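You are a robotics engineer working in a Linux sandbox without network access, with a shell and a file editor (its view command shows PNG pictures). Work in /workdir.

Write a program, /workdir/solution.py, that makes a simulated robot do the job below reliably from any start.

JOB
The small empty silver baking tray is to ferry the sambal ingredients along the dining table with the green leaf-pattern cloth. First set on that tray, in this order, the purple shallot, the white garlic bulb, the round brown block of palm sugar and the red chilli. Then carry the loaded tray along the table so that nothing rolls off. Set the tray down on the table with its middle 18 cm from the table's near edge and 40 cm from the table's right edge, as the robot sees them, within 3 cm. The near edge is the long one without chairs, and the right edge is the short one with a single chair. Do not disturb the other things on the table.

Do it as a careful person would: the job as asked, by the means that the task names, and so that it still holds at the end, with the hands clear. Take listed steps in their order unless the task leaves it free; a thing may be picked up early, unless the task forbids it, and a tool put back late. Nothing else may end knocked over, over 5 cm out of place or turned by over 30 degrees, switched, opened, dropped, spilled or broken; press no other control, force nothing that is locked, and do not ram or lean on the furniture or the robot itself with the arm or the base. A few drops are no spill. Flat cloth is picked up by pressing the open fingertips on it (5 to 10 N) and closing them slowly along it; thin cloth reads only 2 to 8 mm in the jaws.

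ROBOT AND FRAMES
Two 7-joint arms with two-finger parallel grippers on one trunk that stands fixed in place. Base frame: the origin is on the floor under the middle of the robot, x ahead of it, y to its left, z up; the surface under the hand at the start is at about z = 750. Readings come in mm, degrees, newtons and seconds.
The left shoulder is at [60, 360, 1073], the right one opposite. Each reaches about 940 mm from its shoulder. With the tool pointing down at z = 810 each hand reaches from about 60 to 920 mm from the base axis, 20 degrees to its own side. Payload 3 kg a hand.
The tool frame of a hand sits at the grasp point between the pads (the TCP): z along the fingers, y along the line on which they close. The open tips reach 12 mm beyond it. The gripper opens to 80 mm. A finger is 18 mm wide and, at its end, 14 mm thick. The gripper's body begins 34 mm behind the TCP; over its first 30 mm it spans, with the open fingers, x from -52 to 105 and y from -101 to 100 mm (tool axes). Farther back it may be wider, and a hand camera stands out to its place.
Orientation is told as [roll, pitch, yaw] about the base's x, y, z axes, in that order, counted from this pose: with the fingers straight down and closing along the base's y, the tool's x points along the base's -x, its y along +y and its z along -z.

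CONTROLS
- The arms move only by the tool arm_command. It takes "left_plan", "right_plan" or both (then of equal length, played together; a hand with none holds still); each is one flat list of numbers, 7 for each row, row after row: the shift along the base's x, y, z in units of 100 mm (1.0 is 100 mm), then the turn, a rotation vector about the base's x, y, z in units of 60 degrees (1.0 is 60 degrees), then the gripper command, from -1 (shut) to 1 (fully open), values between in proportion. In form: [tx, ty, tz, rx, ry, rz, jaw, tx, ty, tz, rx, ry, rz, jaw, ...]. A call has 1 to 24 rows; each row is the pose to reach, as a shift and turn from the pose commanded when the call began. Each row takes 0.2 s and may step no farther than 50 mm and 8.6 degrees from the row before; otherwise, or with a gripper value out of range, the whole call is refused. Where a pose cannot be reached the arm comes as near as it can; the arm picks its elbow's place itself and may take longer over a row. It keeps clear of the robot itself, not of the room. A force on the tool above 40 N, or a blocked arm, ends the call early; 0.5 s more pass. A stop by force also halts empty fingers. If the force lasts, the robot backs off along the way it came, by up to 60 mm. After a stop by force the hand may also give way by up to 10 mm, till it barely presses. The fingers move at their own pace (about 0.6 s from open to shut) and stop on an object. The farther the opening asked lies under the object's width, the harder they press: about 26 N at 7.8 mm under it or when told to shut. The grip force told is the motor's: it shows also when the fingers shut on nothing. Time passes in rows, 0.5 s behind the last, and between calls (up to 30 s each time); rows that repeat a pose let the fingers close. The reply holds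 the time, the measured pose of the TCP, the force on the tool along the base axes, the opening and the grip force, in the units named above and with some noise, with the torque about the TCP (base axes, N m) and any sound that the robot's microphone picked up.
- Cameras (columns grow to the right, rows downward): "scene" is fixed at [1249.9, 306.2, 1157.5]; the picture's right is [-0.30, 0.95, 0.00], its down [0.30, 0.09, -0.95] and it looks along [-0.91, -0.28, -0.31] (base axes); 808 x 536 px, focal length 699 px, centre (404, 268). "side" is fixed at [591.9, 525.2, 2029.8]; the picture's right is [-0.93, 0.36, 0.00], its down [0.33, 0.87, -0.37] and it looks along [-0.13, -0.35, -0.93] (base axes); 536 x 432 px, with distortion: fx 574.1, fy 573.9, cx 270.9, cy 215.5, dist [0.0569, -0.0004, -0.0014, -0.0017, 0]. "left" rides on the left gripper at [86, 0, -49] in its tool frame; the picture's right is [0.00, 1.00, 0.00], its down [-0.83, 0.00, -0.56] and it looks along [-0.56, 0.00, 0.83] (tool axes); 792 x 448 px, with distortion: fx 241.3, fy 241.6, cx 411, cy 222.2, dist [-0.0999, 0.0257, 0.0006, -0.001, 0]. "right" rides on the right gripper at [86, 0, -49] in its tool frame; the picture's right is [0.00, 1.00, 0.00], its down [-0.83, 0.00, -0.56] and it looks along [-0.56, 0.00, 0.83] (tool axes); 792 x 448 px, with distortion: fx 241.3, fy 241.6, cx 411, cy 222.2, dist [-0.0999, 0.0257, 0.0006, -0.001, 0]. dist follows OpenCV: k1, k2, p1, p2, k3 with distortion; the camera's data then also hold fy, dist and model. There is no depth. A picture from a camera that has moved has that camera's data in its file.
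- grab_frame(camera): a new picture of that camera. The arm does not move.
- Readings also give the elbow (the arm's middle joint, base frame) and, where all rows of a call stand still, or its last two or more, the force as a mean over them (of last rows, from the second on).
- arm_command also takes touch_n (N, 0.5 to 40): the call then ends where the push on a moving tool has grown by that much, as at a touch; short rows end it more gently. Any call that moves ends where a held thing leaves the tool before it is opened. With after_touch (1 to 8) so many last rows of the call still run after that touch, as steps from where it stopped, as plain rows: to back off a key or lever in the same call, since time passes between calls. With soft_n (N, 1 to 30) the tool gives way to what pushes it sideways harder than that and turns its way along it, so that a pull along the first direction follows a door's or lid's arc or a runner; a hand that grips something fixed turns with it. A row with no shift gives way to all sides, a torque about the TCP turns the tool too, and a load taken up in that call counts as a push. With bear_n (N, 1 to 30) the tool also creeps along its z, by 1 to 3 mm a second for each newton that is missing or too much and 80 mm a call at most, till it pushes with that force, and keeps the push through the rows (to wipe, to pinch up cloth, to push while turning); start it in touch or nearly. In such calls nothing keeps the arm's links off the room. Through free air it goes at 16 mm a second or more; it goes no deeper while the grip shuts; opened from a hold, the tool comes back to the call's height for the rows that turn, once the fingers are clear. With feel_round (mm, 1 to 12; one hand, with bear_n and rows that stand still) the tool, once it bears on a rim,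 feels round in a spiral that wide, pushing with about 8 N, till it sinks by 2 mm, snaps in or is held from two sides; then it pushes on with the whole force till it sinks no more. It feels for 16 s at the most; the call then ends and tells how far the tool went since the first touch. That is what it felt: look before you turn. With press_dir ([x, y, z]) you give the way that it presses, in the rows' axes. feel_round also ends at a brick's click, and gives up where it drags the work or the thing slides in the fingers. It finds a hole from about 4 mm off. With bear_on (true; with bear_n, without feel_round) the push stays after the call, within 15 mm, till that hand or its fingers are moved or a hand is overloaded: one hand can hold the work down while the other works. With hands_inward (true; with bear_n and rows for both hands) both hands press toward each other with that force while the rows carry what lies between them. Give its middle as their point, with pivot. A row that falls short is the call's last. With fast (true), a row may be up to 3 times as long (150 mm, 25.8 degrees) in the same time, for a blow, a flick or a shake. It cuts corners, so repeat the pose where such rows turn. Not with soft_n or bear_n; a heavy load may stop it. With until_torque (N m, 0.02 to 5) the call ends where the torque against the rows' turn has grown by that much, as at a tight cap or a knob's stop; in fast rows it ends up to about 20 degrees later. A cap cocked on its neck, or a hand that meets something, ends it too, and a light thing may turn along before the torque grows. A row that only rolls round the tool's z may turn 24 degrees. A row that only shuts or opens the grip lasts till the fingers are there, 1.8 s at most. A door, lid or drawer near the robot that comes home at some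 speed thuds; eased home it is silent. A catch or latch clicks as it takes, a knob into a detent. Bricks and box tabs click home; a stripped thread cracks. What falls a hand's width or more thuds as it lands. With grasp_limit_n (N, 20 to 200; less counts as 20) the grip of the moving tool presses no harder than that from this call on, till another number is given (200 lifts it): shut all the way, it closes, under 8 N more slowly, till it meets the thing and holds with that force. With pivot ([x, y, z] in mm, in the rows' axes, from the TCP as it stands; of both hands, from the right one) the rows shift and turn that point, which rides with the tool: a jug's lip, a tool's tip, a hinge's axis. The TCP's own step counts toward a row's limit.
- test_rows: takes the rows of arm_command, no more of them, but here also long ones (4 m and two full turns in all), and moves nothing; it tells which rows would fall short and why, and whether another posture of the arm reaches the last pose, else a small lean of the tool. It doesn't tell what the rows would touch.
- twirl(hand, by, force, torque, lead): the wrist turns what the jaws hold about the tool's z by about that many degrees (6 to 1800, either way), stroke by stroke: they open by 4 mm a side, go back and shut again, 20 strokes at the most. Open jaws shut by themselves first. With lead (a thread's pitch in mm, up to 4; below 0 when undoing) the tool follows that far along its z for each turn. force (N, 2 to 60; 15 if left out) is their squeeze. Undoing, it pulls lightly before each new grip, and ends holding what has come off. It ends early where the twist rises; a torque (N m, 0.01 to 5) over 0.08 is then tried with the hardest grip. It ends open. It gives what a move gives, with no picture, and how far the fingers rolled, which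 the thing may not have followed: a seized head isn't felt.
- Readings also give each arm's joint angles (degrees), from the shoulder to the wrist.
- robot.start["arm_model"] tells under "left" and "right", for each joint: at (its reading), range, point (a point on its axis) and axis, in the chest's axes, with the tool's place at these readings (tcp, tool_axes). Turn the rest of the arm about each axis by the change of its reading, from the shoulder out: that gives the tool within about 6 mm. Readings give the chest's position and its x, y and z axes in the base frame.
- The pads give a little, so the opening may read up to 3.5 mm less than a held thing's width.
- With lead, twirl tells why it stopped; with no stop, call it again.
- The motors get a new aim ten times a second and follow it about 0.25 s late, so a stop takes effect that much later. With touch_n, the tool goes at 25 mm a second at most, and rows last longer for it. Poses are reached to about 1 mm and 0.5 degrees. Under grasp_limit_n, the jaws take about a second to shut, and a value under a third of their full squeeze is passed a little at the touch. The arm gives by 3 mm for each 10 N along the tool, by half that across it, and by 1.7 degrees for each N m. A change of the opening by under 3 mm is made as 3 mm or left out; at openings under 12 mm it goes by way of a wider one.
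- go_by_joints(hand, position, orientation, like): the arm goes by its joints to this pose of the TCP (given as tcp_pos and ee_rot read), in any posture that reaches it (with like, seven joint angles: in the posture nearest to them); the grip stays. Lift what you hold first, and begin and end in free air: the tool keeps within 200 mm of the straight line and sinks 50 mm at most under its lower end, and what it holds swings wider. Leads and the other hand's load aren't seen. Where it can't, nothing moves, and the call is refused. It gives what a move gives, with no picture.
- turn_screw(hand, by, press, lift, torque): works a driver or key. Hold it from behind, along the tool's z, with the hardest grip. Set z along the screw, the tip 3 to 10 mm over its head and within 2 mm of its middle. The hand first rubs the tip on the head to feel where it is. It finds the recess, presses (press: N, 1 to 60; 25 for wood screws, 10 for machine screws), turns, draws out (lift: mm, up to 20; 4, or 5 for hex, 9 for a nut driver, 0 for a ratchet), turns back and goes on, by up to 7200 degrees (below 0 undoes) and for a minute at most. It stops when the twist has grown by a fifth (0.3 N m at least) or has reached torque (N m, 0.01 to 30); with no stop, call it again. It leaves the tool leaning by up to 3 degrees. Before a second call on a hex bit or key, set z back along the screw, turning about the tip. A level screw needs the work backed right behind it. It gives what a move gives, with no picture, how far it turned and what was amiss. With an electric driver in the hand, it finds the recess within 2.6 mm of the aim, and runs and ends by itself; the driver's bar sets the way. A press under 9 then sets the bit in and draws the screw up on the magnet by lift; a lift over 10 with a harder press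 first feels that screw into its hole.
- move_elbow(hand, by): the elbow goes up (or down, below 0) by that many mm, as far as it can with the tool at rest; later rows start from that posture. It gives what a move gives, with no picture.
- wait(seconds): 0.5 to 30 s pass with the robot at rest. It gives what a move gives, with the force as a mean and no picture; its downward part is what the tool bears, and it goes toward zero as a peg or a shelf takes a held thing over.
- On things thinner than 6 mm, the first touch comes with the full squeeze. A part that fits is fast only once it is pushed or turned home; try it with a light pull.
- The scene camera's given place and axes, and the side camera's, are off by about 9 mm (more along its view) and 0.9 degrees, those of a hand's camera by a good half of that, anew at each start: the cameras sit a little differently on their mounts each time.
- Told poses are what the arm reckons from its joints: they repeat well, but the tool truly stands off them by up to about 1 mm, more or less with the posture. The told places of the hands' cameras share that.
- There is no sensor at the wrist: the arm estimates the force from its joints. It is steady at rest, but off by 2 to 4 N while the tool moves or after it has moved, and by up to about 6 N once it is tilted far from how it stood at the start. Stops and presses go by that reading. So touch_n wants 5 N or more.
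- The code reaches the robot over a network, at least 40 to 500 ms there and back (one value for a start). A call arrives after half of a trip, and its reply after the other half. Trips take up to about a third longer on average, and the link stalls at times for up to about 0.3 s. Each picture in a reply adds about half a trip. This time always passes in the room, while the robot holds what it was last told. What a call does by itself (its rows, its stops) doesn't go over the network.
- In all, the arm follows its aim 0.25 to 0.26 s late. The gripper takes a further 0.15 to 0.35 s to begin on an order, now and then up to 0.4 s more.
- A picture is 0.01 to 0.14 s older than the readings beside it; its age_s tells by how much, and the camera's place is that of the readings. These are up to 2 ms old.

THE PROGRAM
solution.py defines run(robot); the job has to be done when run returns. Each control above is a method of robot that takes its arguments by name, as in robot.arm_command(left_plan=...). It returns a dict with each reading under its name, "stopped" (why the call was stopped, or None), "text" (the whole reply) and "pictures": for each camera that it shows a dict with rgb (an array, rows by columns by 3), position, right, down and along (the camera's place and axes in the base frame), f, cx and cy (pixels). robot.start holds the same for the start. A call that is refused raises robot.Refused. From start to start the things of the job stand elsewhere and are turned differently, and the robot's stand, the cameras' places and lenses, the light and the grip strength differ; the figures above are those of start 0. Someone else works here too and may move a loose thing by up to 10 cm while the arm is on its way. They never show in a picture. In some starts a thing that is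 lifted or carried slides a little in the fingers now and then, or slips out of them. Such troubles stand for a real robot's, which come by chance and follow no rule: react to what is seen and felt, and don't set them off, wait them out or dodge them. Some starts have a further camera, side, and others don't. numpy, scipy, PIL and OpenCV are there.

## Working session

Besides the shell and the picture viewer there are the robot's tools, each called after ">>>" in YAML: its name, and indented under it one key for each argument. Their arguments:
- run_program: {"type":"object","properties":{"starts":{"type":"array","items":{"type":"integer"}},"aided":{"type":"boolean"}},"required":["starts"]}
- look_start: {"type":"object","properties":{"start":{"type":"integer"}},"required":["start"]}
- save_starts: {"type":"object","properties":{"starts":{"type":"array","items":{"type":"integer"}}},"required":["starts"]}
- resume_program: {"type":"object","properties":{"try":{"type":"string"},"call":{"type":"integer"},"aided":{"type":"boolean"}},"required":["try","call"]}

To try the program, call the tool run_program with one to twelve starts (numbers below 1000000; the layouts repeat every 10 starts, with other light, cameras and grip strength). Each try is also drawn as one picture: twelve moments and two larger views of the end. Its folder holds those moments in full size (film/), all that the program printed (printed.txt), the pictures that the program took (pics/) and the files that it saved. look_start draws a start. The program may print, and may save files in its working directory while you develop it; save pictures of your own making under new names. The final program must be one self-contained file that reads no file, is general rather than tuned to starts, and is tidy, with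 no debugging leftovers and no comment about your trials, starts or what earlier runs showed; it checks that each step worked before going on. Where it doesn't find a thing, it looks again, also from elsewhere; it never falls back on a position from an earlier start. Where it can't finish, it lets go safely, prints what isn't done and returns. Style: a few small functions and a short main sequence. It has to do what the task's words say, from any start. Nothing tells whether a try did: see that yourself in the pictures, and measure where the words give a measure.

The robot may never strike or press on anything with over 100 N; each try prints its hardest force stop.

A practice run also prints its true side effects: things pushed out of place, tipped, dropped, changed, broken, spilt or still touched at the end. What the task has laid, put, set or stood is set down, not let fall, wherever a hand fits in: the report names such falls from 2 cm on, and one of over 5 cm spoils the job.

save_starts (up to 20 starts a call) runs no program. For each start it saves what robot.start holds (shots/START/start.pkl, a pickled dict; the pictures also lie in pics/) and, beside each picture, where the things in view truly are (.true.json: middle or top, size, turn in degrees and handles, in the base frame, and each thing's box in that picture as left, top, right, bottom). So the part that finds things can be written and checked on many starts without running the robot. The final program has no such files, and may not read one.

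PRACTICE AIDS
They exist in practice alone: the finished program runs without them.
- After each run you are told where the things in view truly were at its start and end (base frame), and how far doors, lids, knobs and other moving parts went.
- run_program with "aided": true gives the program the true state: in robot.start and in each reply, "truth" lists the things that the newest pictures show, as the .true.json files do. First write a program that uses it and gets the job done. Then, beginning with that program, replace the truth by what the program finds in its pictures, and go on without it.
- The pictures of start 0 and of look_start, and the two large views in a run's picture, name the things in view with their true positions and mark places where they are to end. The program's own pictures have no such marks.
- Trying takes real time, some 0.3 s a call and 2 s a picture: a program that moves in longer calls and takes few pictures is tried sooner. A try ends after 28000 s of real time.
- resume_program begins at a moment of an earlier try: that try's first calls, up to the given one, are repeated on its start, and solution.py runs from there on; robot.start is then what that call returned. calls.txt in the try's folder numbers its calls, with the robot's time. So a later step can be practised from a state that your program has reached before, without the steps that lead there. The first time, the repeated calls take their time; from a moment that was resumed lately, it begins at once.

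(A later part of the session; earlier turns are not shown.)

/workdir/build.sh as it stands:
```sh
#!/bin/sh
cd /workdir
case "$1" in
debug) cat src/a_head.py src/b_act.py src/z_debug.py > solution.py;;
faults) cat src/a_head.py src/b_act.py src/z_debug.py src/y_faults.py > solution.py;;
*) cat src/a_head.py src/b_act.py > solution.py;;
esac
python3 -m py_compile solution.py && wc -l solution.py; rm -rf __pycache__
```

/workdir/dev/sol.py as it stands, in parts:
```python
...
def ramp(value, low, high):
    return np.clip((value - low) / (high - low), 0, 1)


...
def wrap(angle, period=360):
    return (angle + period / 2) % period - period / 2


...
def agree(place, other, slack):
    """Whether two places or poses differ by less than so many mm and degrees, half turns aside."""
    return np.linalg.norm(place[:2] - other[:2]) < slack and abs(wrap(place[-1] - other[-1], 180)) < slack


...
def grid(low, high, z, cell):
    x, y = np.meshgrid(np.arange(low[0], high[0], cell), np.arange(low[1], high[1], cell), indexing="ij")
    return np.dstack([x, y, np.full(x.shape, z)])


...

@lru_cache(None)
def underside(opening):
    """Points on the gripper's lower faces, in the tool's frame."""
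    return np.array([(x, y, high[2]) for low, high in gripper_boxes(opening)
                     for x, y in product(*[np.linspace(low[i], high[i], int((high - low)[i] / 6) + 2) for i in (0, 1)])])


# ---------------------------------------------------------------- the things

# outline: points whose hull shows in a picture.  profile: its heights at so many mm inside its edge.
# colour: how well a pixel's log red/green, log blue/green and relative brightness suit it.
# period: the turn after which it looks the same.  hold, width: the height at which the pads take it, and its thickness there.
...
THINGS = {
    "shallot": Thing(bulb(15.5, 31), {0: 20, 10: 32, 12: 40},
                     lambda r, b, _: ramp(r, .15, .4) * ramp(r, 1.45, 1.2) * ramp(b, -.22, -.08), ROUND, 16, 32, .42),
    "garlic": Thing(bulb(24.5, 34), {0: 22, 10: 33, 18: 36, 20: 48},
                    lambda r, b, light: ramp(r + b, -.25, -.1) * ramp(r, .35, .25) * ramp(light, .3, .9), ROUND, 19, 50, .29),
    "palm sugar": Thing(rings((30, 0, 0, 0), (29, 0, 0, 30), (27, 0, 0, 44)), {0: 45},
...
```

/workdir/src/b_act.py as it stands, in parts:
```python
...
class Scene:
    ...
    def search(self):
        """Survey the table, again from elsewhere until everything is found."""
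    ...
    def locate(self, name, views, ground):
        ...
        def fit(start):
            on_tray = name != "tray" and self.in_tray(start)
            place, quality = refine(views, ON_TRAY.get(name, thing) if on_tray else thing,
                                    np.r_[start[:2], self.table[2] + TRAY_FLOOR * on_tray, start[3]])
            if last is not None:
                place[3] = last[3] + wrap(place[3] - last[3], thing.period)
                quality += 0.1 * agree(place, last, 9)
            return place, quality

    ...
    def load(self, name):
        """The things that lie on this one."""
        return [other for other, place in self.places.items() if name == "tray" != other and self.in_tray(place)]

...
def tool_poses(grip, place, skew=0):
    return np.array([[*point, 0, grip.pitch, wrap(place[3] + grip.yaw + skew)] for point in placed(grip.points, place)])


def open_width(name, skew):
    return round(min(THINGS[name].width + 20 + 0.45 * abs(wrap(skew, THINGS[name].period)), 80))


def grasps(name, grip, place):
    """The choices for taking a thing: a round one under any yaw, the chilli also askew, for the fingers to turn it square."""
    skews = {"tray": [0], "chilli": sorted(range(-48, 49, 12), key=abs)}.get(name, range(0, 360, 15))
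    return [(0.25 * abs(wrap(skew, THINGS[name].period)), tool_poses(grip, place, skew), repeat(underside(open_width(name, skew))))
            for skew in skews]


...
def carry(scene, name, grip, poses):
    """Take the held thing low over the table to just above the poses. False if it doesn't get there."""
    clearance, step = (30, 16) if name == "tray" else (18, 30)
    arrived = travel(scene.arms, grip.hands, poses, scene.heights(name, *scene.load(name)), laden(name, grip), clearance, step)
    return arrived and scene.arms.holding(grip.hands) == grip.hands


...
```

```bash
cd /workdir && grep -v '      \. ' runs/013_start58/log.txt | cut -c1-200 | head -120
```

```text
[16]   locate tray #0+12 True [512.1 173.6 747.5  90.2] q [0.11, 0.18, 0.47] err [3.1 1.6] 
[16]   locate shallot #0+12 True [ 441.2 -166.3  747.5    0. ] q [0.19, 0.21, 0.73] err [1.2 0.7] 
[16]   locate garlic #0+12 True [ 506.6 -167.1  747.5    0. ] q [0.18, 0.2, 0.66] err [1.6 0.9] 
[16]   locate palm sugar #0+12 True [624.2 -82.7 747.5   0. ] q [0.14, 0.14, 0.66] err [1.2 0.3] 
[16]   locate chilli #0+12 True [ 498.3 -314.1  747.5   83.1] q [0.11, 0.13, 0.63] err [  1.3 -11.1] 
[16] FAULT False belief shallot 69
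[32] PLAN shallot 37.0 (('left',), ((0, 0, 16.8),), -8, 0) [ 509.3 -178.   764.3    0.    -8.   -77. ] [560.1 178.8 768.3   0.   -8.   15.2] destinations 0.3s
[37]   locate shallot #12+1 True [ 442.7 -166.6  747.5   -2. ] q [0.0, 0.82] err [2.7 0.4] MOVED
[37] TAKE shallot False
[38] PLAN shallot 4.2 (('left',), ((0, 0, 16.0),), 0, 0) [ 442.7 -166.6  763.5    0.     0.   -47. ] [560.1 178.8 767.5   0.    0.  -14.8] destinations 0.2s
[40]   locate shallot #13+1 True [ 442.4 -166.4  747.5   -2. ] q [0.83] err [2.4 0.6] 
[42]   locate shallot #14+1 True [ 441.4 -165.3  747.5   -2. ] q [0.82] err [1.4 1.7] 
[47]    lower left 0.6  [[-0.7, 0.5, 2.3]]
[49] TAKE shallot True
[49]    TRUTH shallot [442.0, -166.0, 770.0] -> [509.0, 27.0, 805.0] tilt 0
[52] FAULT False slip shallot ('left',) [[507.8  27.2 799.2   0.2   0.3 -29.1]]
[52]    TRUTH shallot [509.0, 27.0, 805.0] -> [554.0, 22.0, 763.0] tilt 126
[57] BRING shallot False
[76]   locate tray #15+12 True [512.  174.  747.5  90.2] q [0.47, 0.12, 0.18, 0.47] err [3. 2.] 
[76]   locate shallot #15+12 True [550.8  24.  747.5 -29. ] q [0.0, 0.25, 0.19, 0.75] err [-3.2  2. ] MOVED
[76]   locate garlic #15+12 True [ 506.6 -167.   747.5    0. ] q [0.66] err [1.6 1. ] 
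[76]   locate palm sugar #15+12 True [624.5 -83.  747.5   0. ] q [0.67] err [1.5 0. ] 
[76]   locate chilli #15+12 True [ 498.3 -312.9  747.5   82.8] q [0.64] err [ 1.3 -9.9] 
[85] PLAN shallot 2.3 (('left',), ((0, 0, 16.0),), 0, 0) [550.8  24.  763.5   0.    0.   31. ] [559.9 179.1 767.5   0.    0.   15.2] destinations 0.2s
[88]   locate shallot #27+1 True [551.7  25.3 747.5 -29. ] q [0.84] err [-2.3  3.3] 
[89]   locate shallot #28+1 True [551.9  25.9 747.5 -29. ] q [0.85] err [-2.1  3.9] 
[94]    lower left 0.0  [[1.3, -0.3, 0.6]]
[96] TAKE shallot True
[96]    TRUTH shallot [553.0, 24.0, 763.0] -> [560.0, 176.0, 785.0] tilt 124
[98]   locate tray #29+1 True [516.3 175.  747.5  86.9] q [0.38, 0.11, 0.15, 0.15] err [7.3 3. ] 
[98]    TRUTH shallot [560.0, 176.0, 785.0] -> [560.0, 177.0, 767.0] tilt 124
[102]    lower left -0.3 touch [[-0.3, 0.7, 0.2]]
[102] BRING shallot True
[102]    TRUTH shallot [560.0, 177.0, 767.0] -> [555.0, 169.0, 767.0] tilt 107
[103]    TRUTH shallot [555.0, 169.0, 767.0] -> [570.0, 139.0, 767.0] tilt 107
[105]   locate shallot #30+1 True [567.2 135.3 751.5  15. ] q [0.0, 0.72] err [-2.8 -3.7] MOVED
[105] PLAN garlic 2.1 (('left',), ((0, 0, 19.0),), 0, 0) [ 506.6 -167.   766.5    0.     0.    15. ] [467.9 185.8 770.5   0.    0.   15.2] destinations 0.2s
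[109]   locate garlic #31+1 True [ 505.6 -167.3  747.5    0. ] q [0.78] err [0.6 0.7] 
[110]   locate garlic #32+1 True [ 506.7 -166.8  747.5    0. ] q [0.58] err [1.7 1.2] 
[115]    lower left 0.3  [[0.6, -0.3, 1.3]]
[117] TAKE garlic True
[117]    TRUTH garlic bulb [505.0, -168.0, 774.0] -> [480.0, 68.0, 814.0] tilt 0
[120] FAULT False slip garlic ('left',) [[481.3  68.5 806.2  -0.2   0.1  15. ]]
[120]    TRUTH garlic bulb [480.0, 68.0, 814.0] -> [485.0, 46.0, 777.0] tilt 55
[126] BRING garlic False
[147]   locate tray #33+12 True [512.4 173.4 747.5  90.1] q [0.44, 0.11, 0.19, 0.44] err [3.4 1.4] 
[147]   locate shallot #33+12 True [568.5 135.9 751.5  14.9] q [0.72] err [-1.5 -3.1] 
[147]   locate garlic #33+12 True [484.9  55.3 747.5  15. ] q [0.38, 0.18, 0.2, 0.38] err [-0.1  9.3] MOVED
[147]   locate palm sugar #33+12 True [624.4 -82.9 747.5   0. ] q [0.66] err [1.4 0.1] 
[147]   locate chilli #33+12 True [ 498.1 -312.5  747.5   83.1] q [0.64] err [ 1.1 -9.5] 
[147] FAULT False belief garlic 40
[157] PLAN garlic 2.8 (('left',), ((0, 0, 19.0),), 0, 0) [499.6  92.1 766.5   0.    0.   21.3] [468.4 185.3 770.5   0.    0.   15.1] destinations 0.2s
[160]   locate garlic #45+1 True [490.3  54.3 747.5   6. ] q [0.06, 0.04, 0.2, 0.53, 0.19] err [5.3 8.3] MOVED
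[160] TAKE garlic False
[161] PLAN garlic 1.2 (('left',), ((0, 0, 19.0),), 0, 0) [490.3  54.3 766.5   0.    0.    6. ] [468.4 185.3 770.5   0.    0.   15.1] destinations 0.2s
[162]   locate garlic #46+1 True [491.3  54.9 747.5   6. ] q [0.5] err [6.3 8.9] 
[164]   locate garlic #47+1 True [497.8  57.  747.5   6. ] q [0.33, 0.07, 0.33, 0.17, 0.03, 0.06] err [12.8 11. ] 
[169]    lower left 0.4  [[-0.1, -0.6, 1.9]]
[169]    TRUTH shallot [570.0, 139.0, 768.0] -> [548.0, 123.0, 767.0] tilt 126
[169]    TRUTH garlic bulb [485.0, 46.0, 777.0] -> [459.0, 9.0, 767.0] tilt 122
[169]    TRUTH cake tin [509.0, 172.0, 761.0] -> [500.0, 156.0, 761.0] tilt 0
[172] TAKE garlic False
[195]   locate tray #48+12 True [502.8 162.1 747.5  96.3] q [0.51, 0.23, 0.18, 0.51] err [2.8 2.1] MOVED
[195]   locate shallot #48+12 True [554.7 126.7 751.5  21.1] q [0.71] err [6.7 1.7] 
[195]   locate garlic #48+12 True [457.7  14.  747.5   6. ] q [0.06, 0.19, 0.2, 0.39, 0.21] err [-1.3  5. ] MOVED
[195]   locate palm sugar #48+12 True [624.3 -83.  747.5   0. ] q [0.65] err [ 1.3 -0. ] 
[195]   locate chilli #48+12 True [ 498.  -313.   747.5   83.2] q [0.62] err [  1. -10.] 
[204] PLAN garlic 3.0 (('left',), ((0, 0, 19.0),), 0, 0) [457.7  14.  766.5   0.    0.   51. ] [457.7 169.2 770.5   0.    0.   21.3] destinations 0.2s
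[207]   locate garlic #60+1 True [461.3  15.8 747.5   6. ] q [0.33, 0.09, 0.03, 0.34, 0.17] err [2.3 6.8] 
[209]   locate garlic #61+1 True [591.1 -28.7 747.5   6. ] q [0.29, 0.03, 0.29, 0.41, 0.13] err [132.1 -37.7] MOVED
[211]   locate garlic #62+1 True [460.9  14.8 747.5   6. ] q [0.38, 0.13, 0.06, 0.38] err [1.9 5.8] 
[216]    lower left 0.4  [[0.5, -0.1, 1.6]]
[216]    TRUTH garlic bulb [459.0, 9.0, 767.0] -> [463.0, 7.0, 767.0] tilt 122
[218] TAKE garlic True
[218]    TRUTH garlic bulb [463.0, 7.0, 767.0] -> [455.0, 164.0, 793.0] tilt 122
[220]   locate tray #63+1 True [504.1 161.2 747.5  97.9] q [0.61] err [4.1 1.2] 
[220]    TRUTH garlic bulb [455.0, 163.0, 793.0] -> [456.0, 163.0, 771.0] tilt 122
[224]    lower left -0.1 touch [[-0.5, -0.5, 1.0]]
[224] BRING garlic True
[228]   locate garlic #64+1 True [461.1 167.7 751.5  21. ] q [0.29, 0.12, 0.09, 0.15, 0.12, 0.1, 0.29] err [6.1 4.7] 
[228] FAULT False belief palm sugar 42
[228] PLAN palm sugar 17.0 (('left',), ((0, 0, 28.0),), 0, 0) [665.8 -87.1 775.5   0.    0.   17.4] [500.4 119.6 779.5   0.    0.   -8.7] destinations 0.3s
[232]   locate palm sugar #65+1 True [625.1 -80.6 747.5   2.4] q [0.78] err [2.1 2.4] MOVED
[232] TAKE palm sugar False
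[233] PLAN palm sugar 16.5 (('left',), ((0, 0, 28.0),), 0, 0) [625.1 -80.6 775.5   0.    0.   17.4] [500.4 119.6 779.5   0.    0.   -8.7] destinations 0.3s
[234]   locate palm sugar #66+1 True [625.9 -80.6 747.5   2.4] q [0.77] err [2.9 2.4] 
[236]   locate palm sugar #67+1 True [626.6 -80.8 747.5   2.4] q [0.83] err [3.6 2.2] 
[241]    lower left -0.3  [[0.3, 0.2, 0.6]]
[243] TAKE palm sugar True
[243]    TRUTH palm sugar block [623.0, -82.0, 773.0] -> [559.0, 19.0, 798.0] tilt 0
[244] FAULT False slip palm sugar ('left',) [[563.3  19.6 800.9   0.1   0.    4.4]]
[244]    TRUTH palm sugar block [559.0, 19.0, 798.0] -> [567.0, 33.0, 772.0] tilt 0
[251] BRING palm sugar False
[273]   locate tray #68+12 True [502.9 161.5 747.5  96.5] q [0.51, 0.21, 0.19, 0.51] err [2.9 1.5] 
[273]   locate shallot #68+12 True [554.6 126.5 751.5  21.3] q [0.72] err [6.6 1.5] 
[273]   locate garlic #68+12 True [457.7 170.5 751.5  21.2] q [0.36, 0.17, 0.19, 0.2, 0.2, 0.36] err [2.7 7.5] 
[273]   locate palm sugar #68+12 True [567.9  34.1 747.5   4.4] q [0.59, 0.14, 0.14, 0.58] err [0.9 1.1] MOVED
[273]   locate chilli #68+12 True [ 498.1 -312.9  747.5   83. ] q [0.66] err [ 1.1 -9.9] 
[283] PLAN palm sugar 15.3 (('left',), ((0, 0, 28.0),), 0, 0) [567.9  34.1 775.5   0.    0.  -55.6] [500.8 118.9 779.5   0.    0.    6.5] destinations 0.3s
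[288]   locate palm sugar #80+1 True [570.   31.5 747.5   4.4] q [0.69] err [ 3.  -1.5] 
[289]   locate palm sugar #81+1 True [570.2  31.4 747.5   4.4] q [0.78] err [ 3.2 -1.6] 
[294]    lower left -0.5  [[0.4, -0.8, 0.7]]
[296] TAKE palm sugar True
[296]    TRUTH palm sugar block [569.0, 34.0, 773.0] -> [499.0, 120.0, 810.0] tilt 0
[298]   locate tray #82+1 True [503.  158.9 747.5  94.5] q [0.6] err [ 3.  -1.1] 
[298]    TRUTH palm sugar block [499.0, 120.0, 810.0] -> [500.0, 120.0, 777.0] tilt 0
[303]    lower left -0.6 touch [[0.0, 0.2, 2.1]]
[303] BRING palm sugar True
[306]   locate palm sugar #83+1 True [502.6 118.7 751.5 -38.6] q [0.57] err [ 2.6 -1.3] 
[306] FAULT False belief tray 43
[311] PLAN chilli 7.9 (('right',), ((0, 0, 14.5),), 0, 0) [ 498.1 -312.9  762.     0.     0.    83. ] [507.6 171.2 766.    0.    0.    5.8] destinations 0.8s
[316]   locate chilli #84+1 True [ 498.  -310.5  747.5   82.6] q [0.72] err [ 1.  -7.5] 
[318]   locate chilli #85+1 True [ 497.7 -306.6  747.5   81.6] q [0.78] err [ 0.7 -3.6] 
[324]    lower right 0.3 touch [[-0.1, 0.4, 0.4]]
[326] TAKE chilli True
[326]    TRUTH chilli [496.0, -303.0, 758.0] -> [511.0, 173.0, 809.0] tilt 9
[331] FAULT False slip chilli ('right',) [[508.1 170.6 817.1   0.4   0.2   5.8]]
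[331]    TRUTH chilli [511.0, 173.0, 809.0] -> [521.0, 184.0, 762.0] tilt 180
[336] BRING chilli False
[359]   locate tray #86+12 True [502.3 161.9 747.5  96.6] q [0.51, 0.12, 0.18, 0.51] err [2.3 1.9] MOVED
```

```bash
cd /workdir && grep -v '      \. ' runs/013_start58/log.txt | cut -c1-200 | tail -n +121; echo; awk -F'[][]' '$2>=85 && $2<=190' runs/013_start50/log.txt | cut -c1-200
```

```text
[359]   locate shallot #86+12 True [555.3 126.4 751.5  21.4] q [0.66] err [7.3 1.4] 
[359]   locate garlic #86+12 True [458.4 169.6 751.5  21.3] q [0.4, 0.17, 0.17, 0.21, 0.13, 0.4] err [3.4 6.6] 
[359]   locate palm sugar #86+12 True [500.1 122.1 751.5 -39. ] q [0.49, 0.14, 0.15, 0.49] err [0.1 2.1] 
[359]   locate chilli #86+12 True [510.9 190.1 751.5 -13.6] q [0.0, 0.15, 0.13, 0.56] err [-10.1   6.1] MOVED
[371] PLAN chilli 27.9 (('left',), ((18, 0, 14.5),), 0, 0) [528.4 185.8 766.    0.    0.   34.4] [514.2 215.7 766.    0.    0.    6.6] destinations 0.8s
[373]   locate chilli #98+1 True [511.9 190.  751.5 -12.8] q [0.74] err [-9.1  6. ] 
[375]   locate chilli #99+1 True [523.5 188.5 751.5 -10.7] q [0.71] err [2.5 4.5] MOVED
[377]   locate chilli #100+1 True [511.7 189.9 751.5 -12.5] q [0.74] err [-9.3  5.9] 
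[382]    lower left 0.7 touch [[-0.9, 0.2, 2.4]]
[383]    TRUTH garlic bulb [455.0, 163.0, 770.0] -> [446.0, 144.0, 770.0] tilt 122
[383]    TRUTH chilli [521.0, 184.0, 762.0] -> [520.0, 177.0, 762.0] tilt 180
[386] TAKE chilli True
[386]    TRUTH chilli [520.0, 177.0, 762.0] -> [502.0, 214.0, 804.0] tilt 179
[388]   locate tray #101+1 True [505.5 163.1 747.5  96.4] q [0.61] err [5.5 3.1] 
[388]    TRUTH chilli [501.0, 214.0, 804.0] -> [501.0, 214.0, 762.0] tilt 180
[393]    lower left 3.7 touch [[-0.5, -0.2, 1.0]]
[393] BRING chilli True
[396]   locate chilli #102+1 True [494.  214.5 751.5   7.4] q [0.74] err [-7.   0.5] 
[415]   locate tray #103+12 True [502.9 162.  747.5  96.4] q [0.51, 0.18, 0.19, 0.51] err [2.9 2. ] 
[415]   locate shallot #103+12 True [555.7 126.1 751.5  21.2] q [0.67] err [6.7 1.1] 
[415]   locate garlic #103+12 False None q [0.26, 0.18, 0.18, 0.21, 0.11, 0.09, 0.26] err  
[415]   locate palm sugar #103+12 True [500.3 121.1 751.5 -39.2] q [0.51] err [0.3 1.1] 
[415]   locate chilli #103+12 True [489.9 215.  751.5   6.8] q [0.52] err [-11.1   1. ] 
[435]   locate tray #115+12 True [502.9 161.2 747.5  96.3] q [0.49, 0.18, 0.19, 0.49] err [2.9 1.2] 
[435]   locate shallot #115+12 True [555.4 125.5 751.5  21.1] q [0.64] err [6.4 0.5] 
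[435]   locate garlic #115+12 False None q [0.27, 0.18, 0.17, 0.21, 0.06, 0.27] err  
[435]   locate palm sugar #115+12 True [499.9 121.2 751.5 -39. ] q [0.5, 0.13, 0.12, 0.5] err [-0.1  1.2] 
[435]   locate chilli #115+12 True [490.3 214.5 751.5   6.7] q [0.54] err [-10.7   0.5] 
[457]   locate tray #127+12 True [503.1 162.4 747.5  96.2] q [0.49, 0.17, 0.17, 0.49] err [3.1 2.4] 
[457]   locate shallot #127+12 True [555.2 126.8 751.5  21. ] q [0.68] err [6.2 1.8] 
[457]   locate garlic #127+12 False None q [0.28, 0.19, 0.19, 0.2, 0.08, 0.28] err  
[457]   locate palm sugar #127+12 True [500.6 120.8 751.5 -39. ] q [0.46, 0.16, 0.14, 0.46] err [0.6 0.8] 
[457]   locate chilli #127+12 True [489.5 215.2 751.5   7. ] q [0.51] err [-11.5   1.2] 
[466] END table [ 378.2 -627.8  747.5    0. ] goal [ 558.2 -227.8  747.5]

[86]    lower left -1.0 touch [[1.5, -0.8, -0.6]]
[86] BRING garlic True
[89]   locate garlic #19+1 True [450.5 369.4 751.6  15. ] q [0.37, 0.06, 0.04, 0.07, 0.1, 0.37] err [ 1.5 -0.6] 
[89] FAULT False belief tray 71
[89] PLAN palm sugar 2.4 (('left',), ((0, 0, 28.0),), 0, 0) [573.2 109.7 775.6   0.    0.   15. ] [526.5 390.2 779.6   0.    0.  -15.4] destinations 0.6s
[95]   locate palm sugar #20+1 True [575.8 110.  747.6   0. ] q [0.73] err [ 2.8 -0. ] 
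[97]   locate palm sugar #21+1 True [574.9 109.7 747.6   0. ] q [0.8] err [ 1.9 -0.3] 
[103]    lower left -0.0  [[0.7, -0.2, 0.6]]
[103]      . left [574.9, 109.0, 775.6] [-0.1, -0.2, 14.6] open 57.4 F [0.2, -0.2, 0.8] grip 17.6 
[106] TAKE palm sugar True
[106]    TRUTH shallot [542.0, 362.0, 774.0] -> [538.0, 379.0, 774.0] tilt 0
[106]    TRUTH garlic bulb [449.0, 370.0, 778.0] -> [445.0, 384.0, 778.0] tilt 0
[106]    TRUTH palm sugar block [573.0, 108.0, 773.0] -> [534.0, 335.0, 813.0] tilt 0
[106]    TRUTH cake tin [493.0, 358.0, 761.0] -> [489.0, 377.0, 761.0] tilt 0
[106]      . left [536.2, 334.3, 815.7] [-0.1, 0.0, -9.1] open 57.1 F [0.1, -2.0, -2.8] grip 16.9 
[109] FAULT False slip palm sugar ('left',) [[536.2 334.3 815.7  -0.1   0.   -9.1]]
[109]    TRUTH palm sugar block [534.0, 335.0, 813.0] -> [535.0, 335.0, 776.0] tilt 0
[112]      . left [536.0, 334.1, 841.1] [0.0, 0.0, -9.0] open 0.0 F [0.5, -0.6, -1.2] grip 17.4 
[115] BRING palm sugar False
[143]   locate tray #22+12 True [490.8 375.7 747.6  95.2] q [0.0, 0.1, 0.16, 0.61] err [ 1.8 -1.3] MOVED
[143]   locate shallot #22+12 True [538.4 379.  751.6  20.3] q [0.5, 0.19, 0.2, 0.5] err [ 0.4 -0. ] 
[143]   locate garlic #22+12 True [445.7 382.8 751.6  20.1] q [0.54] err [ 0.7 -1.2] 
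[143]   locate palm sugar #22+12 True [535.  334.6 751.6  -3. ] q [0.4, 0.13, 0.14, 0.4] err [ 0.  -0.4] MOVED
[143]   locate chilli #22+12 True [ 469.8 -252.3  747.6    1.7] q [0.53] err [-8.2 -3.3] 
[154] PLAN palm sugar 9.4 (('left',), ((0, 0, 28.0),), 0, 0) [535.  334.6 779.6   0.    0.   42. ] [496.6 344.1 779.6   0.    0.   -9.8] destinations 0.3s
[158]   locate palm sugar #34+1 True [536.9 334.1 751.6  -3. ] q [0.58] err [ 1.9 -0.9] 
[160]   locate palm sugar #35+1 True [536.5 335.9 751.6  -3. ] q [0.6] err [1.5 0.9] 
[162] STOP stopped in row 15 (left hand): the force on the tool passed its limit at 40 N (the readings are from after the stop); the commanded pose is now the measured one ['left_ft_force: [0.4, 0.3, 
[167]    lower left 4.4 touch [[1.0, 0.5, 0.5]]
[167]      . left [536.3, 335.8, 783.8] [-0.3, 0.0, 42.1] open 54.9 F [2.2, 0.3, -0.7] grip 17.3 
[170] TAKE palm sugar True
[170]    TRUTH palm sugar block [535.0, 334.0, 776.0] -> [495.0, 345.0, 797.0] tilt 0
[170]      . left [496.5, 344.5, 804.8] [0.0, 0.0, -9.8] open 54.9 F [1.2, 0.3, -1.8] grip 17.2 
[173]   locate tray #36+1 True [492.7 377.2 747.6  95.2] q [0.57] err [3.7 0.2] 
[173]    TRUTH palm sugar block [495.0, 345.0, 797.0] -> [495.0, 344.0, 777.0] tilt 0
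[173]      . left [496.6, 344.0, 783.9] [0.0, 0.0, -9.7] open 54.9 F [1.2, -0.2, -1.4] grip 17.1 touch
[177]      . left [497.0, 344.1, 783.7] [0.0, 0.0, -9.7] open 54.9 F [0.6, 0.3, -0.2] grip 16.5 touch
[178]    lower left 4.1 touch [[0.6, 0.3, -0.2]]
[178] BRING palm sugar True
[182]   locate palm sugar #37+1 True [496.2 343.5 751.6  -9.7] q [0.57] err [ 1.2 -0.5] 
[182] PLAN chilli 3.3 (('left',), ((0, 0, 14.5),), 0, 0) [ 469.8 -252.3  762.1    0.     0.     1.7] [486.1 427.5 766.1   0.    0.    5.2] destinations 4.9s
```

```bash
cd /workdir && ls runs/011_start42 runs/011_start42/pics | head -40; ls runs; head -30 runs/011_start42/calls.txt | cut -c1-200; ls shots | head -30
```

```text
runs/011_start42:
calls.txt
film
film.png
log.txt
pics
printed.txt
shots.pkl
solution.py

runs/011_start42/pics:
000_left.json
000_left.png
000_right.json
000_right.png
000_scene.json
000_scene.png
000_side.json
000_side.png
002_left.json
002_left.png
003_right.json
003_right.png
005_left.json
005_left.png
006_right.json
006_right.png
009_left.json
009_left.png
010_right.json
010_right.png
013_left.json
013_left.png
014_right.json
014_right.png
016_left.json
016_left.png
017_right.json
017_right.png
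020_left.json
002_start2
003_start4
004_start0
004_start1
004_start2
004_start3
004_start4
004_start5
004_start6
004_start7
004_start8
004_start9
005_start0
006_start0
007_start0
008_start0
008_start1
008_start2
008_start7
009_start0
009_start1
009_start2
009_start7
010_start22
010_start23
010_start24
010_start25
010_start26
010_start27
010_start28
010_start29
011_start30
011_start31
011_start34
011_start35
011_start36
011_start37
011_start39
011_start42
011_start43
011_start49
012_start43
013_start50
013_start51
013_start52
013_start54
013_start55
013_start58
1 1.7 s arm_command
2 2.0 s grab_frame
3 2.5 s grab_frame
4 4.7 s arm_command
5 5.0 s grab_frame
6 5.5 s grab_frame
7 8.3 s arm_command
8 8.6 s grab_frame
9 9.0 s grab_frame
10 11.0 s arm_command
11 11.2 s grab_frame
12 11.7 s grab_frame
13 14.4 s arm_command
14 14.7 s grab_frame
15 15.2 s grab_frame
16 18.8 s arm_command
17 19.1 s grab_frame
18 19.5 s grab_frame
19 35.6 s arm_command
20 35.9 s test_rows
21 40.1 s arm_command
22 40.4 s grab_frame
23 42.0 s arm_command
24 42.3 s grab_frame
25 43.4 s arm_command
26 48.0 s arm_command
27 50.2 s arm_command
28 52.9 s arm_command
29 53.1 s grab_frame
30 56.8 s arm_command
0
1
10
11
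12
13
14
15
16
17
18
19
2
3
4
5
6
7
8
9
```

```bash
cd /workdir && cat > dev/moved.py <<'EOF'
import glob, re, json, numpy as np, sys
NM = {'shallot': 'shallot', 'garlic': 'garlic bulb', 'palm sugar': 'palm sugar block', 'chilli': 'chilli', 'tray': 'cake tin'}
def truth(n):
    out={}
    for f in glob.glob(f'shots/{n}/**/*.true.json', recursive=True):
        j=json.load(open(f)); j=j if isinstance(j,list) else j.get('things', j)
        for t in j:
            if 'centre' in t: out[t['name']]=t['centre']
    return out
for d in sorted(glob.glob('runs/*_start*')):
    try: L=open(d+'/log.txt').read().split('\n')
    except: continue
    n=int(d.split('start')[1]); T=truth(n%10); res={}
    for l in L:
        m=re.search(r'locate (\D*) #0\+12 True \[([^\]]*)\]',l)
        if m:
            p=np.array(list(map(float,m.group(2).split())))
            if NM[m.group(1)] in T: res[m.group(1)]=int(np.linalg.norm(p[:2]-T[NM[m.group(1)]][:2]))
    print(d,res)
EOF
python3 dev/moved.py
```

```text
runs/008_start0 {'tray': 2, 'shallot': 1, 'garlic': 1, 'palm sugar': 1, 'chilli': 11}
runs/008_start1 {'tray': 2, 'shallot': 1, 'garlic': 1, 'palm sugar': 1, 'chilli': 11}
runs/008_start2 {'tray': 2, 'shallot': 2, 'garlic': 1, 'palm sugar': 3, 'chilli': 8}
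runs/008_start7 {'tray': 2, 'shallot': 1, 'garlic': 1, 'palm sugar': 0, 'chilli': 12}
runs/009_start0 {'tray': 2, 'shallot': 1, 'garlic': 1, 'palm sugar': 2, 'chilli': 11}
runs/009_start1 {'tray': 2, 'shallot': 0, 'garlic': 1, 'palm sugar': 1, 'chilli': 11}
runs/009_start2 {'tray': 2, 'shallot': 2, 'garlic': 2, 'palm sugar': 3, 'chilli': 9}
runs/009_start7 {'tray': 2, 'shallot': 2, 'garlic': 1, 'palm sugar': 1, 'chilli': 12}
runs/010_start22 {'tray': 0, 'shallot': 1, 'garlic': 0, 'palm sugar': 0, 'chilli': 11}
runs/010_start23 {'tray': 0, 'shallot': 0, 'garlic': 0, 'palm sugar': 1, 'chilli': 12}
runs/010_start24 {'tray': 3, 'shallot': 0, 'garlic': 1, 'palm sugar': 1, 'chilli': 9}
runs/010_start25 {'tray': 0, 'shallot': 1, 'garlic': 1, 'palm sugar': 1, 'chilli': 12}
runs/010_start26 {'tray': 1, 'shallot': 1, 'garlic': 1, 'palm sugar': 0, 'chilli': 10}
runs/010_start27 {'tray': 1, 'shallot': 2, 'garlic': 1, 'palm sugar': 0, 'chilli': 12}
runs/010_start28 {'tray': 0, 'shallot': 1, 'garlic': 1, 'palm sugar': 0, 'chilli': 9}
runs/010_start29 {'tray': 1, 'shallot': 1, 'garlic': 0, 'palm sugar': 0, 'chilli': 7}
runs/011_start30 {'tray': 1, 'shallot': 0, 'garlic': 0, 'palm sugar': 0, 'chilli': 8}
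runs/011_start31 {'tray': 2, 'shallot': 0, 'garlic': 1, 'palm sugar': 1, 'chilli': 11}
runs/011_start34 {'tray': 1, 'shallot': 1, 'garlic': 2, 'palm sugar': 0, 'chilli': 9}
runs/011_start35 {'tray': 1, 'shallot': 1, 'garlic': 2, 'palm sugar': 0, 'chilli': 10}
runs/011_start36 {'tray': 2, 'shallot': 0, 'garlic': 0, 'palm sugar': 1, 'chilli': 11}
runs/011_start37 {'tray': 0, 'shallot': 0, 'garlic': 0, 'palm sugar': 1, 'chilli': 11}
runs/011_start39 {'tray': 2, 'shallot': 0, 'garlic': 0, 'palm sugar': 1, 'chilli': 7}
runs/011_start42 {'tray': 1, 'shallot': 0, 'garlic': 0, 'palm sugar': 2, 'chilli': 10}
runs/011_start43 {'tray': 1, 'shallot': 0, 'garlic': 1, 'palm sugar': 1, 'chilli': 12}
runs/011_start49 {'tray': 1, 'shallot': 1, 'garlic': 2, 'palm sugar': 2, 'chilli': 5}
runs/012_start43 {'tray': 1, 'shallot': 236, 'garlic': 339, 'palm sugar': 249, 'chilli': 391}
runs/013_start50 {'tray': 2, 'shallot': 1, 'garlic': 1, 'palm sugar': 0, 'chilli': 10}
runs/013_start51 {'tray': 2, 'shallot': 1, 'garlic': 1, 'palm sugar': 1, 'chilli': 11}
runs/013_start52 {'tray': 2, 'shallot': 2, 'garlic': 1, 'palm sugar': 3, 'chilli': 9}
runs/013_start54 {'tray': 2, 'shallot': 0, 'garlic': 1, 'palm sugar': 1, 'chilli': 11}
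runs/013_start55 {'tray': 4, 'shallot': 1, 'garlic': 1, 'palm sugar': 3, 'chilli': 12}
runs/013_start58 {'tray': 3, 'shallot': 1, 'garlic': 1, 'palm sugar': 1, 'chilli': 11}
```

```bash
cd /workdir && cp src/a_head.py dev/a_head_v3.py && cp src/b_act.py dev/b_act_v3.py && python3 - <<'EOF'
p='src/b_act.py'; s=open(p).read()
s=s.replace("""                quality += 0.1 * agree(place, last, 9)
""","""                quality += 0.1 * ramp(np.linalg.norm((place - last)[:2]), 45, 10)
""")
s=s.replace("""    return [(0.25 * abs(wrap(skew, THINGS[name].period)), tool_poses(grip, place, skew), repeat(underside(open_width(name, skew))))
""","""    return [(0.25 * abs(wrap(skew, THINGS[name].period)), tool_poses(grip, place, skew), repeat(swept(open_width(name, skew))))
""")
s=s.replace("else (18, 30)","else (26, 30)")
open(p,'w').write(s)
p='src/a_head.py'; s=open(p).read()
s=s.replace("""

# ---------------------------------------------------------------- the things
""","""

@lru_cache(None)
def swept(opening):
    \"\"\"The gripper's underside and the strip between its finger tips, where nothing else may get caught.\"\"\"
    return np.vstack([underside(opening), grid((-9, -opening / 2), (10, opening / 2), 12, 6).reshape(-1, 3)])


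# ---------------------------------------------------------------- the things
""")
open(p,'w').write(s)
EOF
cat src/a_head.py src/b_act.py > dev/sol.py && cat dev/t15.py | head -40 && timeout 550 python3 dev/t15.py 0 1 2 3 4 5 6 7 8 9 2>&1 | cut -c1-190
```

```text
import sys,time; sys.path.insert(0,'dev')
from sh import *
class FakeArms(Arms):
    def __init__(s): s.jaws=dict.fromkeys(HANDS,80)
    def poses(s,hs): return np.array([PARKED[h] for h in hs],float)
def dry(sc,names=(*ORDER,'tray'),say=print):
    worst=0
    for n in names:
      for _ in range(3):
        t=time.time(); P=plans(sc,n); t=time.time()-t
        if not P: say('  NO PLAN',n); return 999
        p=P[0]; g=p.grip; skew=p.start[0,5]-g.yaw-sc.places[n][3]
        o1=sc.heights(n).overlap(p.start,repeat(underside(open_width(n,skew)))).max(); o2=sc.heights(n,*sc.load(n)).overlap(p.end,laden(n,g)).max()
        yaw=p.end[0,5]-g.yaw; e=np.r_[p.end[0,:3]-turn(yaw)@g.points[0],yaw]; worst=max(worst,o1,o2)
        say(f'  {n:10s}',g.hands,g.points[0][:2],f'{p.cost:.0f}',p.start[0],'skew',round(wrap(skew)) if n=='chilli' else '',f'o {o1:.0f} ->',p.end[0],f'o {o2:.0f}',within(e[:3],np.r_[sc.places['tray'][:3],wrap(sc.places['tray'][3]+90,180)-90])[:2],p.targets.__name__[0],f'{t:.1f}s')
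        sc.note(n,e)
        if p.targets is destinations: break
    return worst
if __name__=='__main__':
  for r in sys.argv[1:]:
    sc=Scene(FakeArms()); sc.table,sc.clutter,sc.places=pickle.load(open(f'dev/scene{r}.pkl','rb')); print(r); dry(sc)
0
  shallot    ('left',) (0, 0) 4 [540.7 -31.2 767.7   0.    0.    0. ] skew  o -4 -> [543.9 364.4 771.7   0.    0.   -0.1] o -0 [-5. 48.] d 0.5s
  garlic     ('left',) (0, 0) 4 [654.9 -42.5 770.7   0.    0.    0. ] skew  o -7 -> [451.9 371.5 774.7   0.    0.   -0.1] o -0 [-12. -44.] d 0.3s
  palm sugar ('left',) (0, 0) 4 [573.3 112.  779.7   0.    0.    0. ] skew  o -16 -> [498.9 327.4 783.7   0.    0.   -0.1] o 1 [32.  3.] d 0.2s
  chilli     ('left',) (0, 0) 4 [ 468.9 -249.3  766.2    0.     0.     2.2] skew 0 o -3 -> [496.  411.4 770.2   0.    0.   -0.1] o -0 [-52.  -0.] d 5.1s
  tray       ('left', 'right') (98, -48) 4 [544.1 457.4 769.7   0.    0.   -0.1] skew  o -3 -> [ 655.9 -126.8  769.7    0.     0.    -0.1] o -0 [584.  112.9] d 0.1s
1
  shallot    ('left',) (0, 0) 4 [601.8 105.6 766.1   0.    0.    0. ] skew  o -4 -> [521.4 146.7 770.1   0.    0.    0.1] o 0 [-5. 48.] d 0.2s
  garlic     ('right',) (0, 0) 4 [ 501.4 -169.9  769.1    0.     0.     0. ] skew  o -7 -> [429.3 153.6 773.1   0.    0.    0.1] o 0 [-12. -44.] d 0.2s
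  palm sugar ('left',) (0, 0) 5 [604.3 -18.2 778.1   0.    0.    0. ] skew  o -16 -> [476.4 109.7 782.1   0.    0.    0.1] o 1 [32.  3.] d 0.2s
  chilli     ('left',) (0, 0) 4 [424.1 -88.9 764.6   0.    0.    8.7] skew 0 o -2 -> [473.3 193.7 768.6   0.    0.    0.1] o 0 [-52.  -0.] d 0.8s
  tray       ('left', 'right') (98, -48) 4 [521.2 239.7 768.1   0.    0.    0.1] skew  o -3 -> [ 606.1 -129.7  768.1    0.     0.     0.1] o 0 [369.5  84.4] d 0.1s
2
  shallot    ('left',) (0, 0) 6 [524.2   3.7 767.1   0.    0.  -60. ] skew  o -1 -> [625.9 147.1 771.1   0.    0.    0.3] o 0 [-5. 48.] d 0.2s
  garlic     ('left',) (0, 0) 6 [588.1  -7.6 770.1   0.    0.   45. ] skew  o -7 -> [533.9 153.7 774.1   0.    0.    0.3] o 0 [-12. -44.] d 0.2s
  palm sugar ('right',) (0, 0) 14 [ 828.4 -132.9  779.9    0.    -8.   -30. ] skew  o -2 -> [581.1 109.9 783.9   0.   -8.    0.3] o 0 [32.  3.] d 0.2s
  chilli     ('right',) (0, 0) 7 [ 661.1 -230.4  765.6    0.     0.    62.8] skew 0 o -2 -> [577.7 193.9 769.6   0.    0.    0.3] o 0 [-52.  -0.] d 0.8s
  tray       ('left', 'right') (98, 48) 4 [529.5 239.7 769.1   0.    0.    0.3] skew  o 0 -> [ 607.3 -130.   769.1    0.     0.     0.3] o 0 [370.   76.1] d 0.1s
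3
  shallot    ('left',) (0, 0) 5 [ 588.6 -102.1  764.9    0.     0.     0. ] skew  o -4 -> [586.2 124.9 768.9   0.    0.    0.1] o -0 [-5. 48.] d 0.2s
  garlic     ('right',) (0, 0) 4 [ 467.2 -197.5  767.9    0.     0.     0. ] skew  o -7 -> [494.2 131.7 771.9   0.    0.    0.1] o -0 [-12. -44.] d 0.2s
  palm sugar ('right',) (0, 0) 5 [ 681.4 -107.   776.9    0.     0.     0. ] skew  o -16 -> [541.3  87.8 780.9   0.    0.    0.1] o -0 [32.  3.] d 0.2s
  chilli     ('right',) (0, 0) 6 [ 613.8 -210.3  763.4    0.     0.   -35.2] skew 0 o -3 -> [538.1 171.8 767.4   0.    0.    0.1] o -0 [-52.   0.] d 0.8s
  tray       ('left', 'right') (98, -48) 4 [585.9 217.9 766.9   0.    0.    0.1] skew  o -3 -> [ 654.  -129.6  766.9    0.     0.     0.1] o -0 [347.7  67.2] d 0.1s
4
  shallot    ('left',) (0, 0) 4 [521.3 -77.3 769.3   0.    0.    0. ] skew  o -4 -> [555.8 297.6 773.3   0.    0.   -0.2] o 0 [-5. 48.] d 0.2s
  garlic     ('right',) (0, 0) 7 [ 600.8 -310.4  772.3    0.     0.     0. ] skew  o -7 -> [463.8 304.9 776.3   0.    0.   -0.2] o 0 [-12. -44.] d 0.2s
  palm sugar ('left',) (0, 0) 5 [ 520.8 -178.7  781.3    0.     0.     0. ] skew  o -16 -> [510.6 260.7 785.3   0.    0.   -0.2] o 1 [32.  3.] d 0.2s
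  chilli     ('left',) (0, 0) 5 [629.5 -96.  767.8   0.    0.   42.8] skew 0 o -2 -> [507.9 344.7 771.8   0.    0.   -0.2] o 0 [-52.   0.] d 4.7s
  tray       ('left', 'right') (98, 48) 4 [460.1 390.9 771.3   0.    0.   -0.2] skew  o 0 -> [ 560.1 -176.1  771.3    0.     0.    -0.2] o 0 [566.6 102.1] d 0.1s
5
  shallot    ('left',) (0, 0) 4 [571.   29.8 767.6   0.    0.    0. ] skew  o -4 -> [537.9 328.6 771.6   0.    0.    0.3] o -0 [-5. 48.] d 0.3s
  garlic     ('right',) (0, 0) 12 [ 512.5 -336.9  771.4    0.    -8.    15. ] skew  o -7 -> [445.9 335.1 775.4   0.   -8.   15.3] o -0 [-12. -44.] d 0.2s
  palm sugar ('left',) (0, 0) 5 [599.9 152.8 779.6   0.    0.   30. ] skew  o -16 -> [493.1 291.4 783.6   0.    0.    0.3] o 1 [32.  3.] d 0.2s
  chilli     ('left',) (0, 0) 6 [651.9 -12.9 766.1   0.    0.  -91.9] skew 0 o -3 -> [489.7 375.4 770.1   0.    0.    0.3] o -0 [-52.   0.] d 5.3s
  tray       ('left', 'right') (98, 48) 4 [441.4 421.1 769.6   0.    0.    0.3] skew  o -0 -> [ 560.2 -177.2  769.6    0.     0.     0.3] o -0 [598.9 115.6] d 0.1s
6
  shallot    ('left',) (0, 0) 4 [628.1 136.1 764.    0.    0.    0. ] skew  o -4 -> [546.  184.5 768.    0.    0.   -0.6] o -0 [-5. 48.] d 0.2s
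  garlic     ('left',) (0, 0) 4 [615.9   2.2 767.    0.    0.    0. ] skew  o -7 -> [454.1 192.5 771.    0.    0.   -0.6] o -0 [-12. -44.] d 0.2s
  palm sugar ('right',) (0, 0) 5 [ 610.3 -217.8  776.     0.     0.     0. ] skew  o -16 -> [500.6 148.  780.    0.    0.   -0.6] o 1 [32.  3.] d 0.2s
  chilli     ('right',) (0, 0) 9 [ 775.7 -133.   762.5    0.     0.   -37.1] skew 0 o 2 -> [498.5 232.  766.5   0.    0.   -0.6] o -0 [-52.   0.] d 0.9s
  tray       ('left', 'right') (98, 48) 4 [451.  278.5 766.    0.    0.   -0.6] skew  o -0 -> [ 559.3 -129.3  766.     0.     0.    -0.6] o -0 [406.6 112.6] d 0.1s
7
  shallot    ('left',) (0, 0) 5 [486.  203.8 766.4   0.    0.   60. ] skew  o -4 -> [561.6 348.1 770.4   0.    0.    0.4] o -0 [-5. 48.] d 0.4s
  garlic     ('left',) (0, 0) 4 [ 574.4 -201.8  769.4    0.     0.     0. ] skew  o -7 -> [469.5 354.4 773.4   0.    0.    0.4] o -0 [-12. -44.] d 0.3s
  palm sugar ('left',) (0, 0) 4 [476.4  31.2 778.4   0.    0.    0. ] skew  o -16 -> [516.8 310.7 782.4   0.    0.    0.4] o 1 [32.  3.] d 0.2s
  chilli     ('right',) (0, 0) 21 [738.1 -99.8 764.9   0.    0.   37. ] skew 0 o -3 -> [ 488.2 -150.   764.9    0.     0.     7. ] o -0 [492.5 -28.9] h 5.5s
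  chilli     ('left',) (0, 0) 4 [ 488.2 -150.   764.9    0.     0.     7. ] skew 0 o -3 -> [513.2 394.7 768.9   0.    0.    0.4] o -0 [-52.  -0.] d 5.5s
  tray       ('left', 'right') (98, 48) 6 [464.9 440.4 768.4   0.    0.    0.4] skew  o -0 -> [ 509.6 -130.1  768.4    0.     0.     0.4] o -0 [570.8  40.6] d 0.1s
8
  shallot    ('right',) (0, 0) 5 [ 440.2 -166.   767.9    0.     0.     0. ] skew  o -4 -> [557.7 177.7 771.9   0.    0.    0.1] o -0 [-5. 48.] d 0.2s
  garlic     ('left',) (0, 0) 4 [ 505.3 -167.   770.9    0.     0.     0. ] skew  o -7 -> [465.7 184.6 774.9   0.    0.    0.1] o -0 [-12. -44.] d 0.2s
  palm sugar ('left',) (0, 0) 5 [623.  -82.5 779.9   0.    0.    0. ] skew  o -16 -> [512.7 140.7 783.9   0.    0.    0.1] o 1 [32.  3.] d 0.2s
  chilli     ('right',) (0, 0) 7 [ 497.6 -312.6  766.4    0.     0.    83.3] skew 0 o -3 -> [509.6 224.7 770.4   0.    0.    0.1] o -0 [-52.   0.] d 0.9s
  tray       ('left', 'right') (98, 48) 4 [461.5 270.6 769.9   0.    0.    0.1] skew  o -0 -> [ 508.6 -128.3  769.9    0.     0.     0.1] o -0 [399.   46.4] d 0.1s
9
  shallot    ('left',) (0, 0) 3 [525.2 160.1 765.2   0.    0.    0. ] skew  o -4 -> [501.8 347.3 769.2   0.    0.    0.3] o 0 [-5. 48.] d 0.3s
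  garlic     ('left',) (0, 0) 4 [533.4 -37.1 768.2   0.    0.   30. ] skew  o -7 -> [409.7 353.8 772.2   0.    0.    0.3] o 0 [-12. -44.] d 0.2s
  palm sugar ('left',) (0, 0) 4 [537.6  56.9 777.2   0.    0.    0. ] skew  o -16 -> [457.  310.  781.2   0.    0.    0.3] o 1 [32.  3.] d 0.2s
  chilli     ('left',) (0, 0) 23 [ 635.9 -165.3  764.5    0.    -8.   -63.8] skew 48 o -2 -> [453.5 394.  768.5   0.   -8.    0.3] o 0 [-52.   0.] d 5.7s
  tray       ('left', 'right') (98, 48) 4 [405.3 439.7 767.2   0.    0.    0.3] skew  o 0 -> [509.7 -79.  767.2   0.    0.    0.3] o 0 [519.3 101.6] d 0.1s
```

```bash
cd /workdir && ./build.sh debug && tail -3 solution.py
```

```text
855 solution.py
        sc = _S['scene']; _say('END table', sc.table, 'goal', sc.goal() if sc.table is not None else None)
        open('log.txt', 'w').write('\n'.join(_LOG) + '\n')
        pickle.dump(dict(shots=_SHOTS, mounts=sc.mounts, table=sc.table, clutter=sc.clutter), open('shots.pkl', 'wb'))
```

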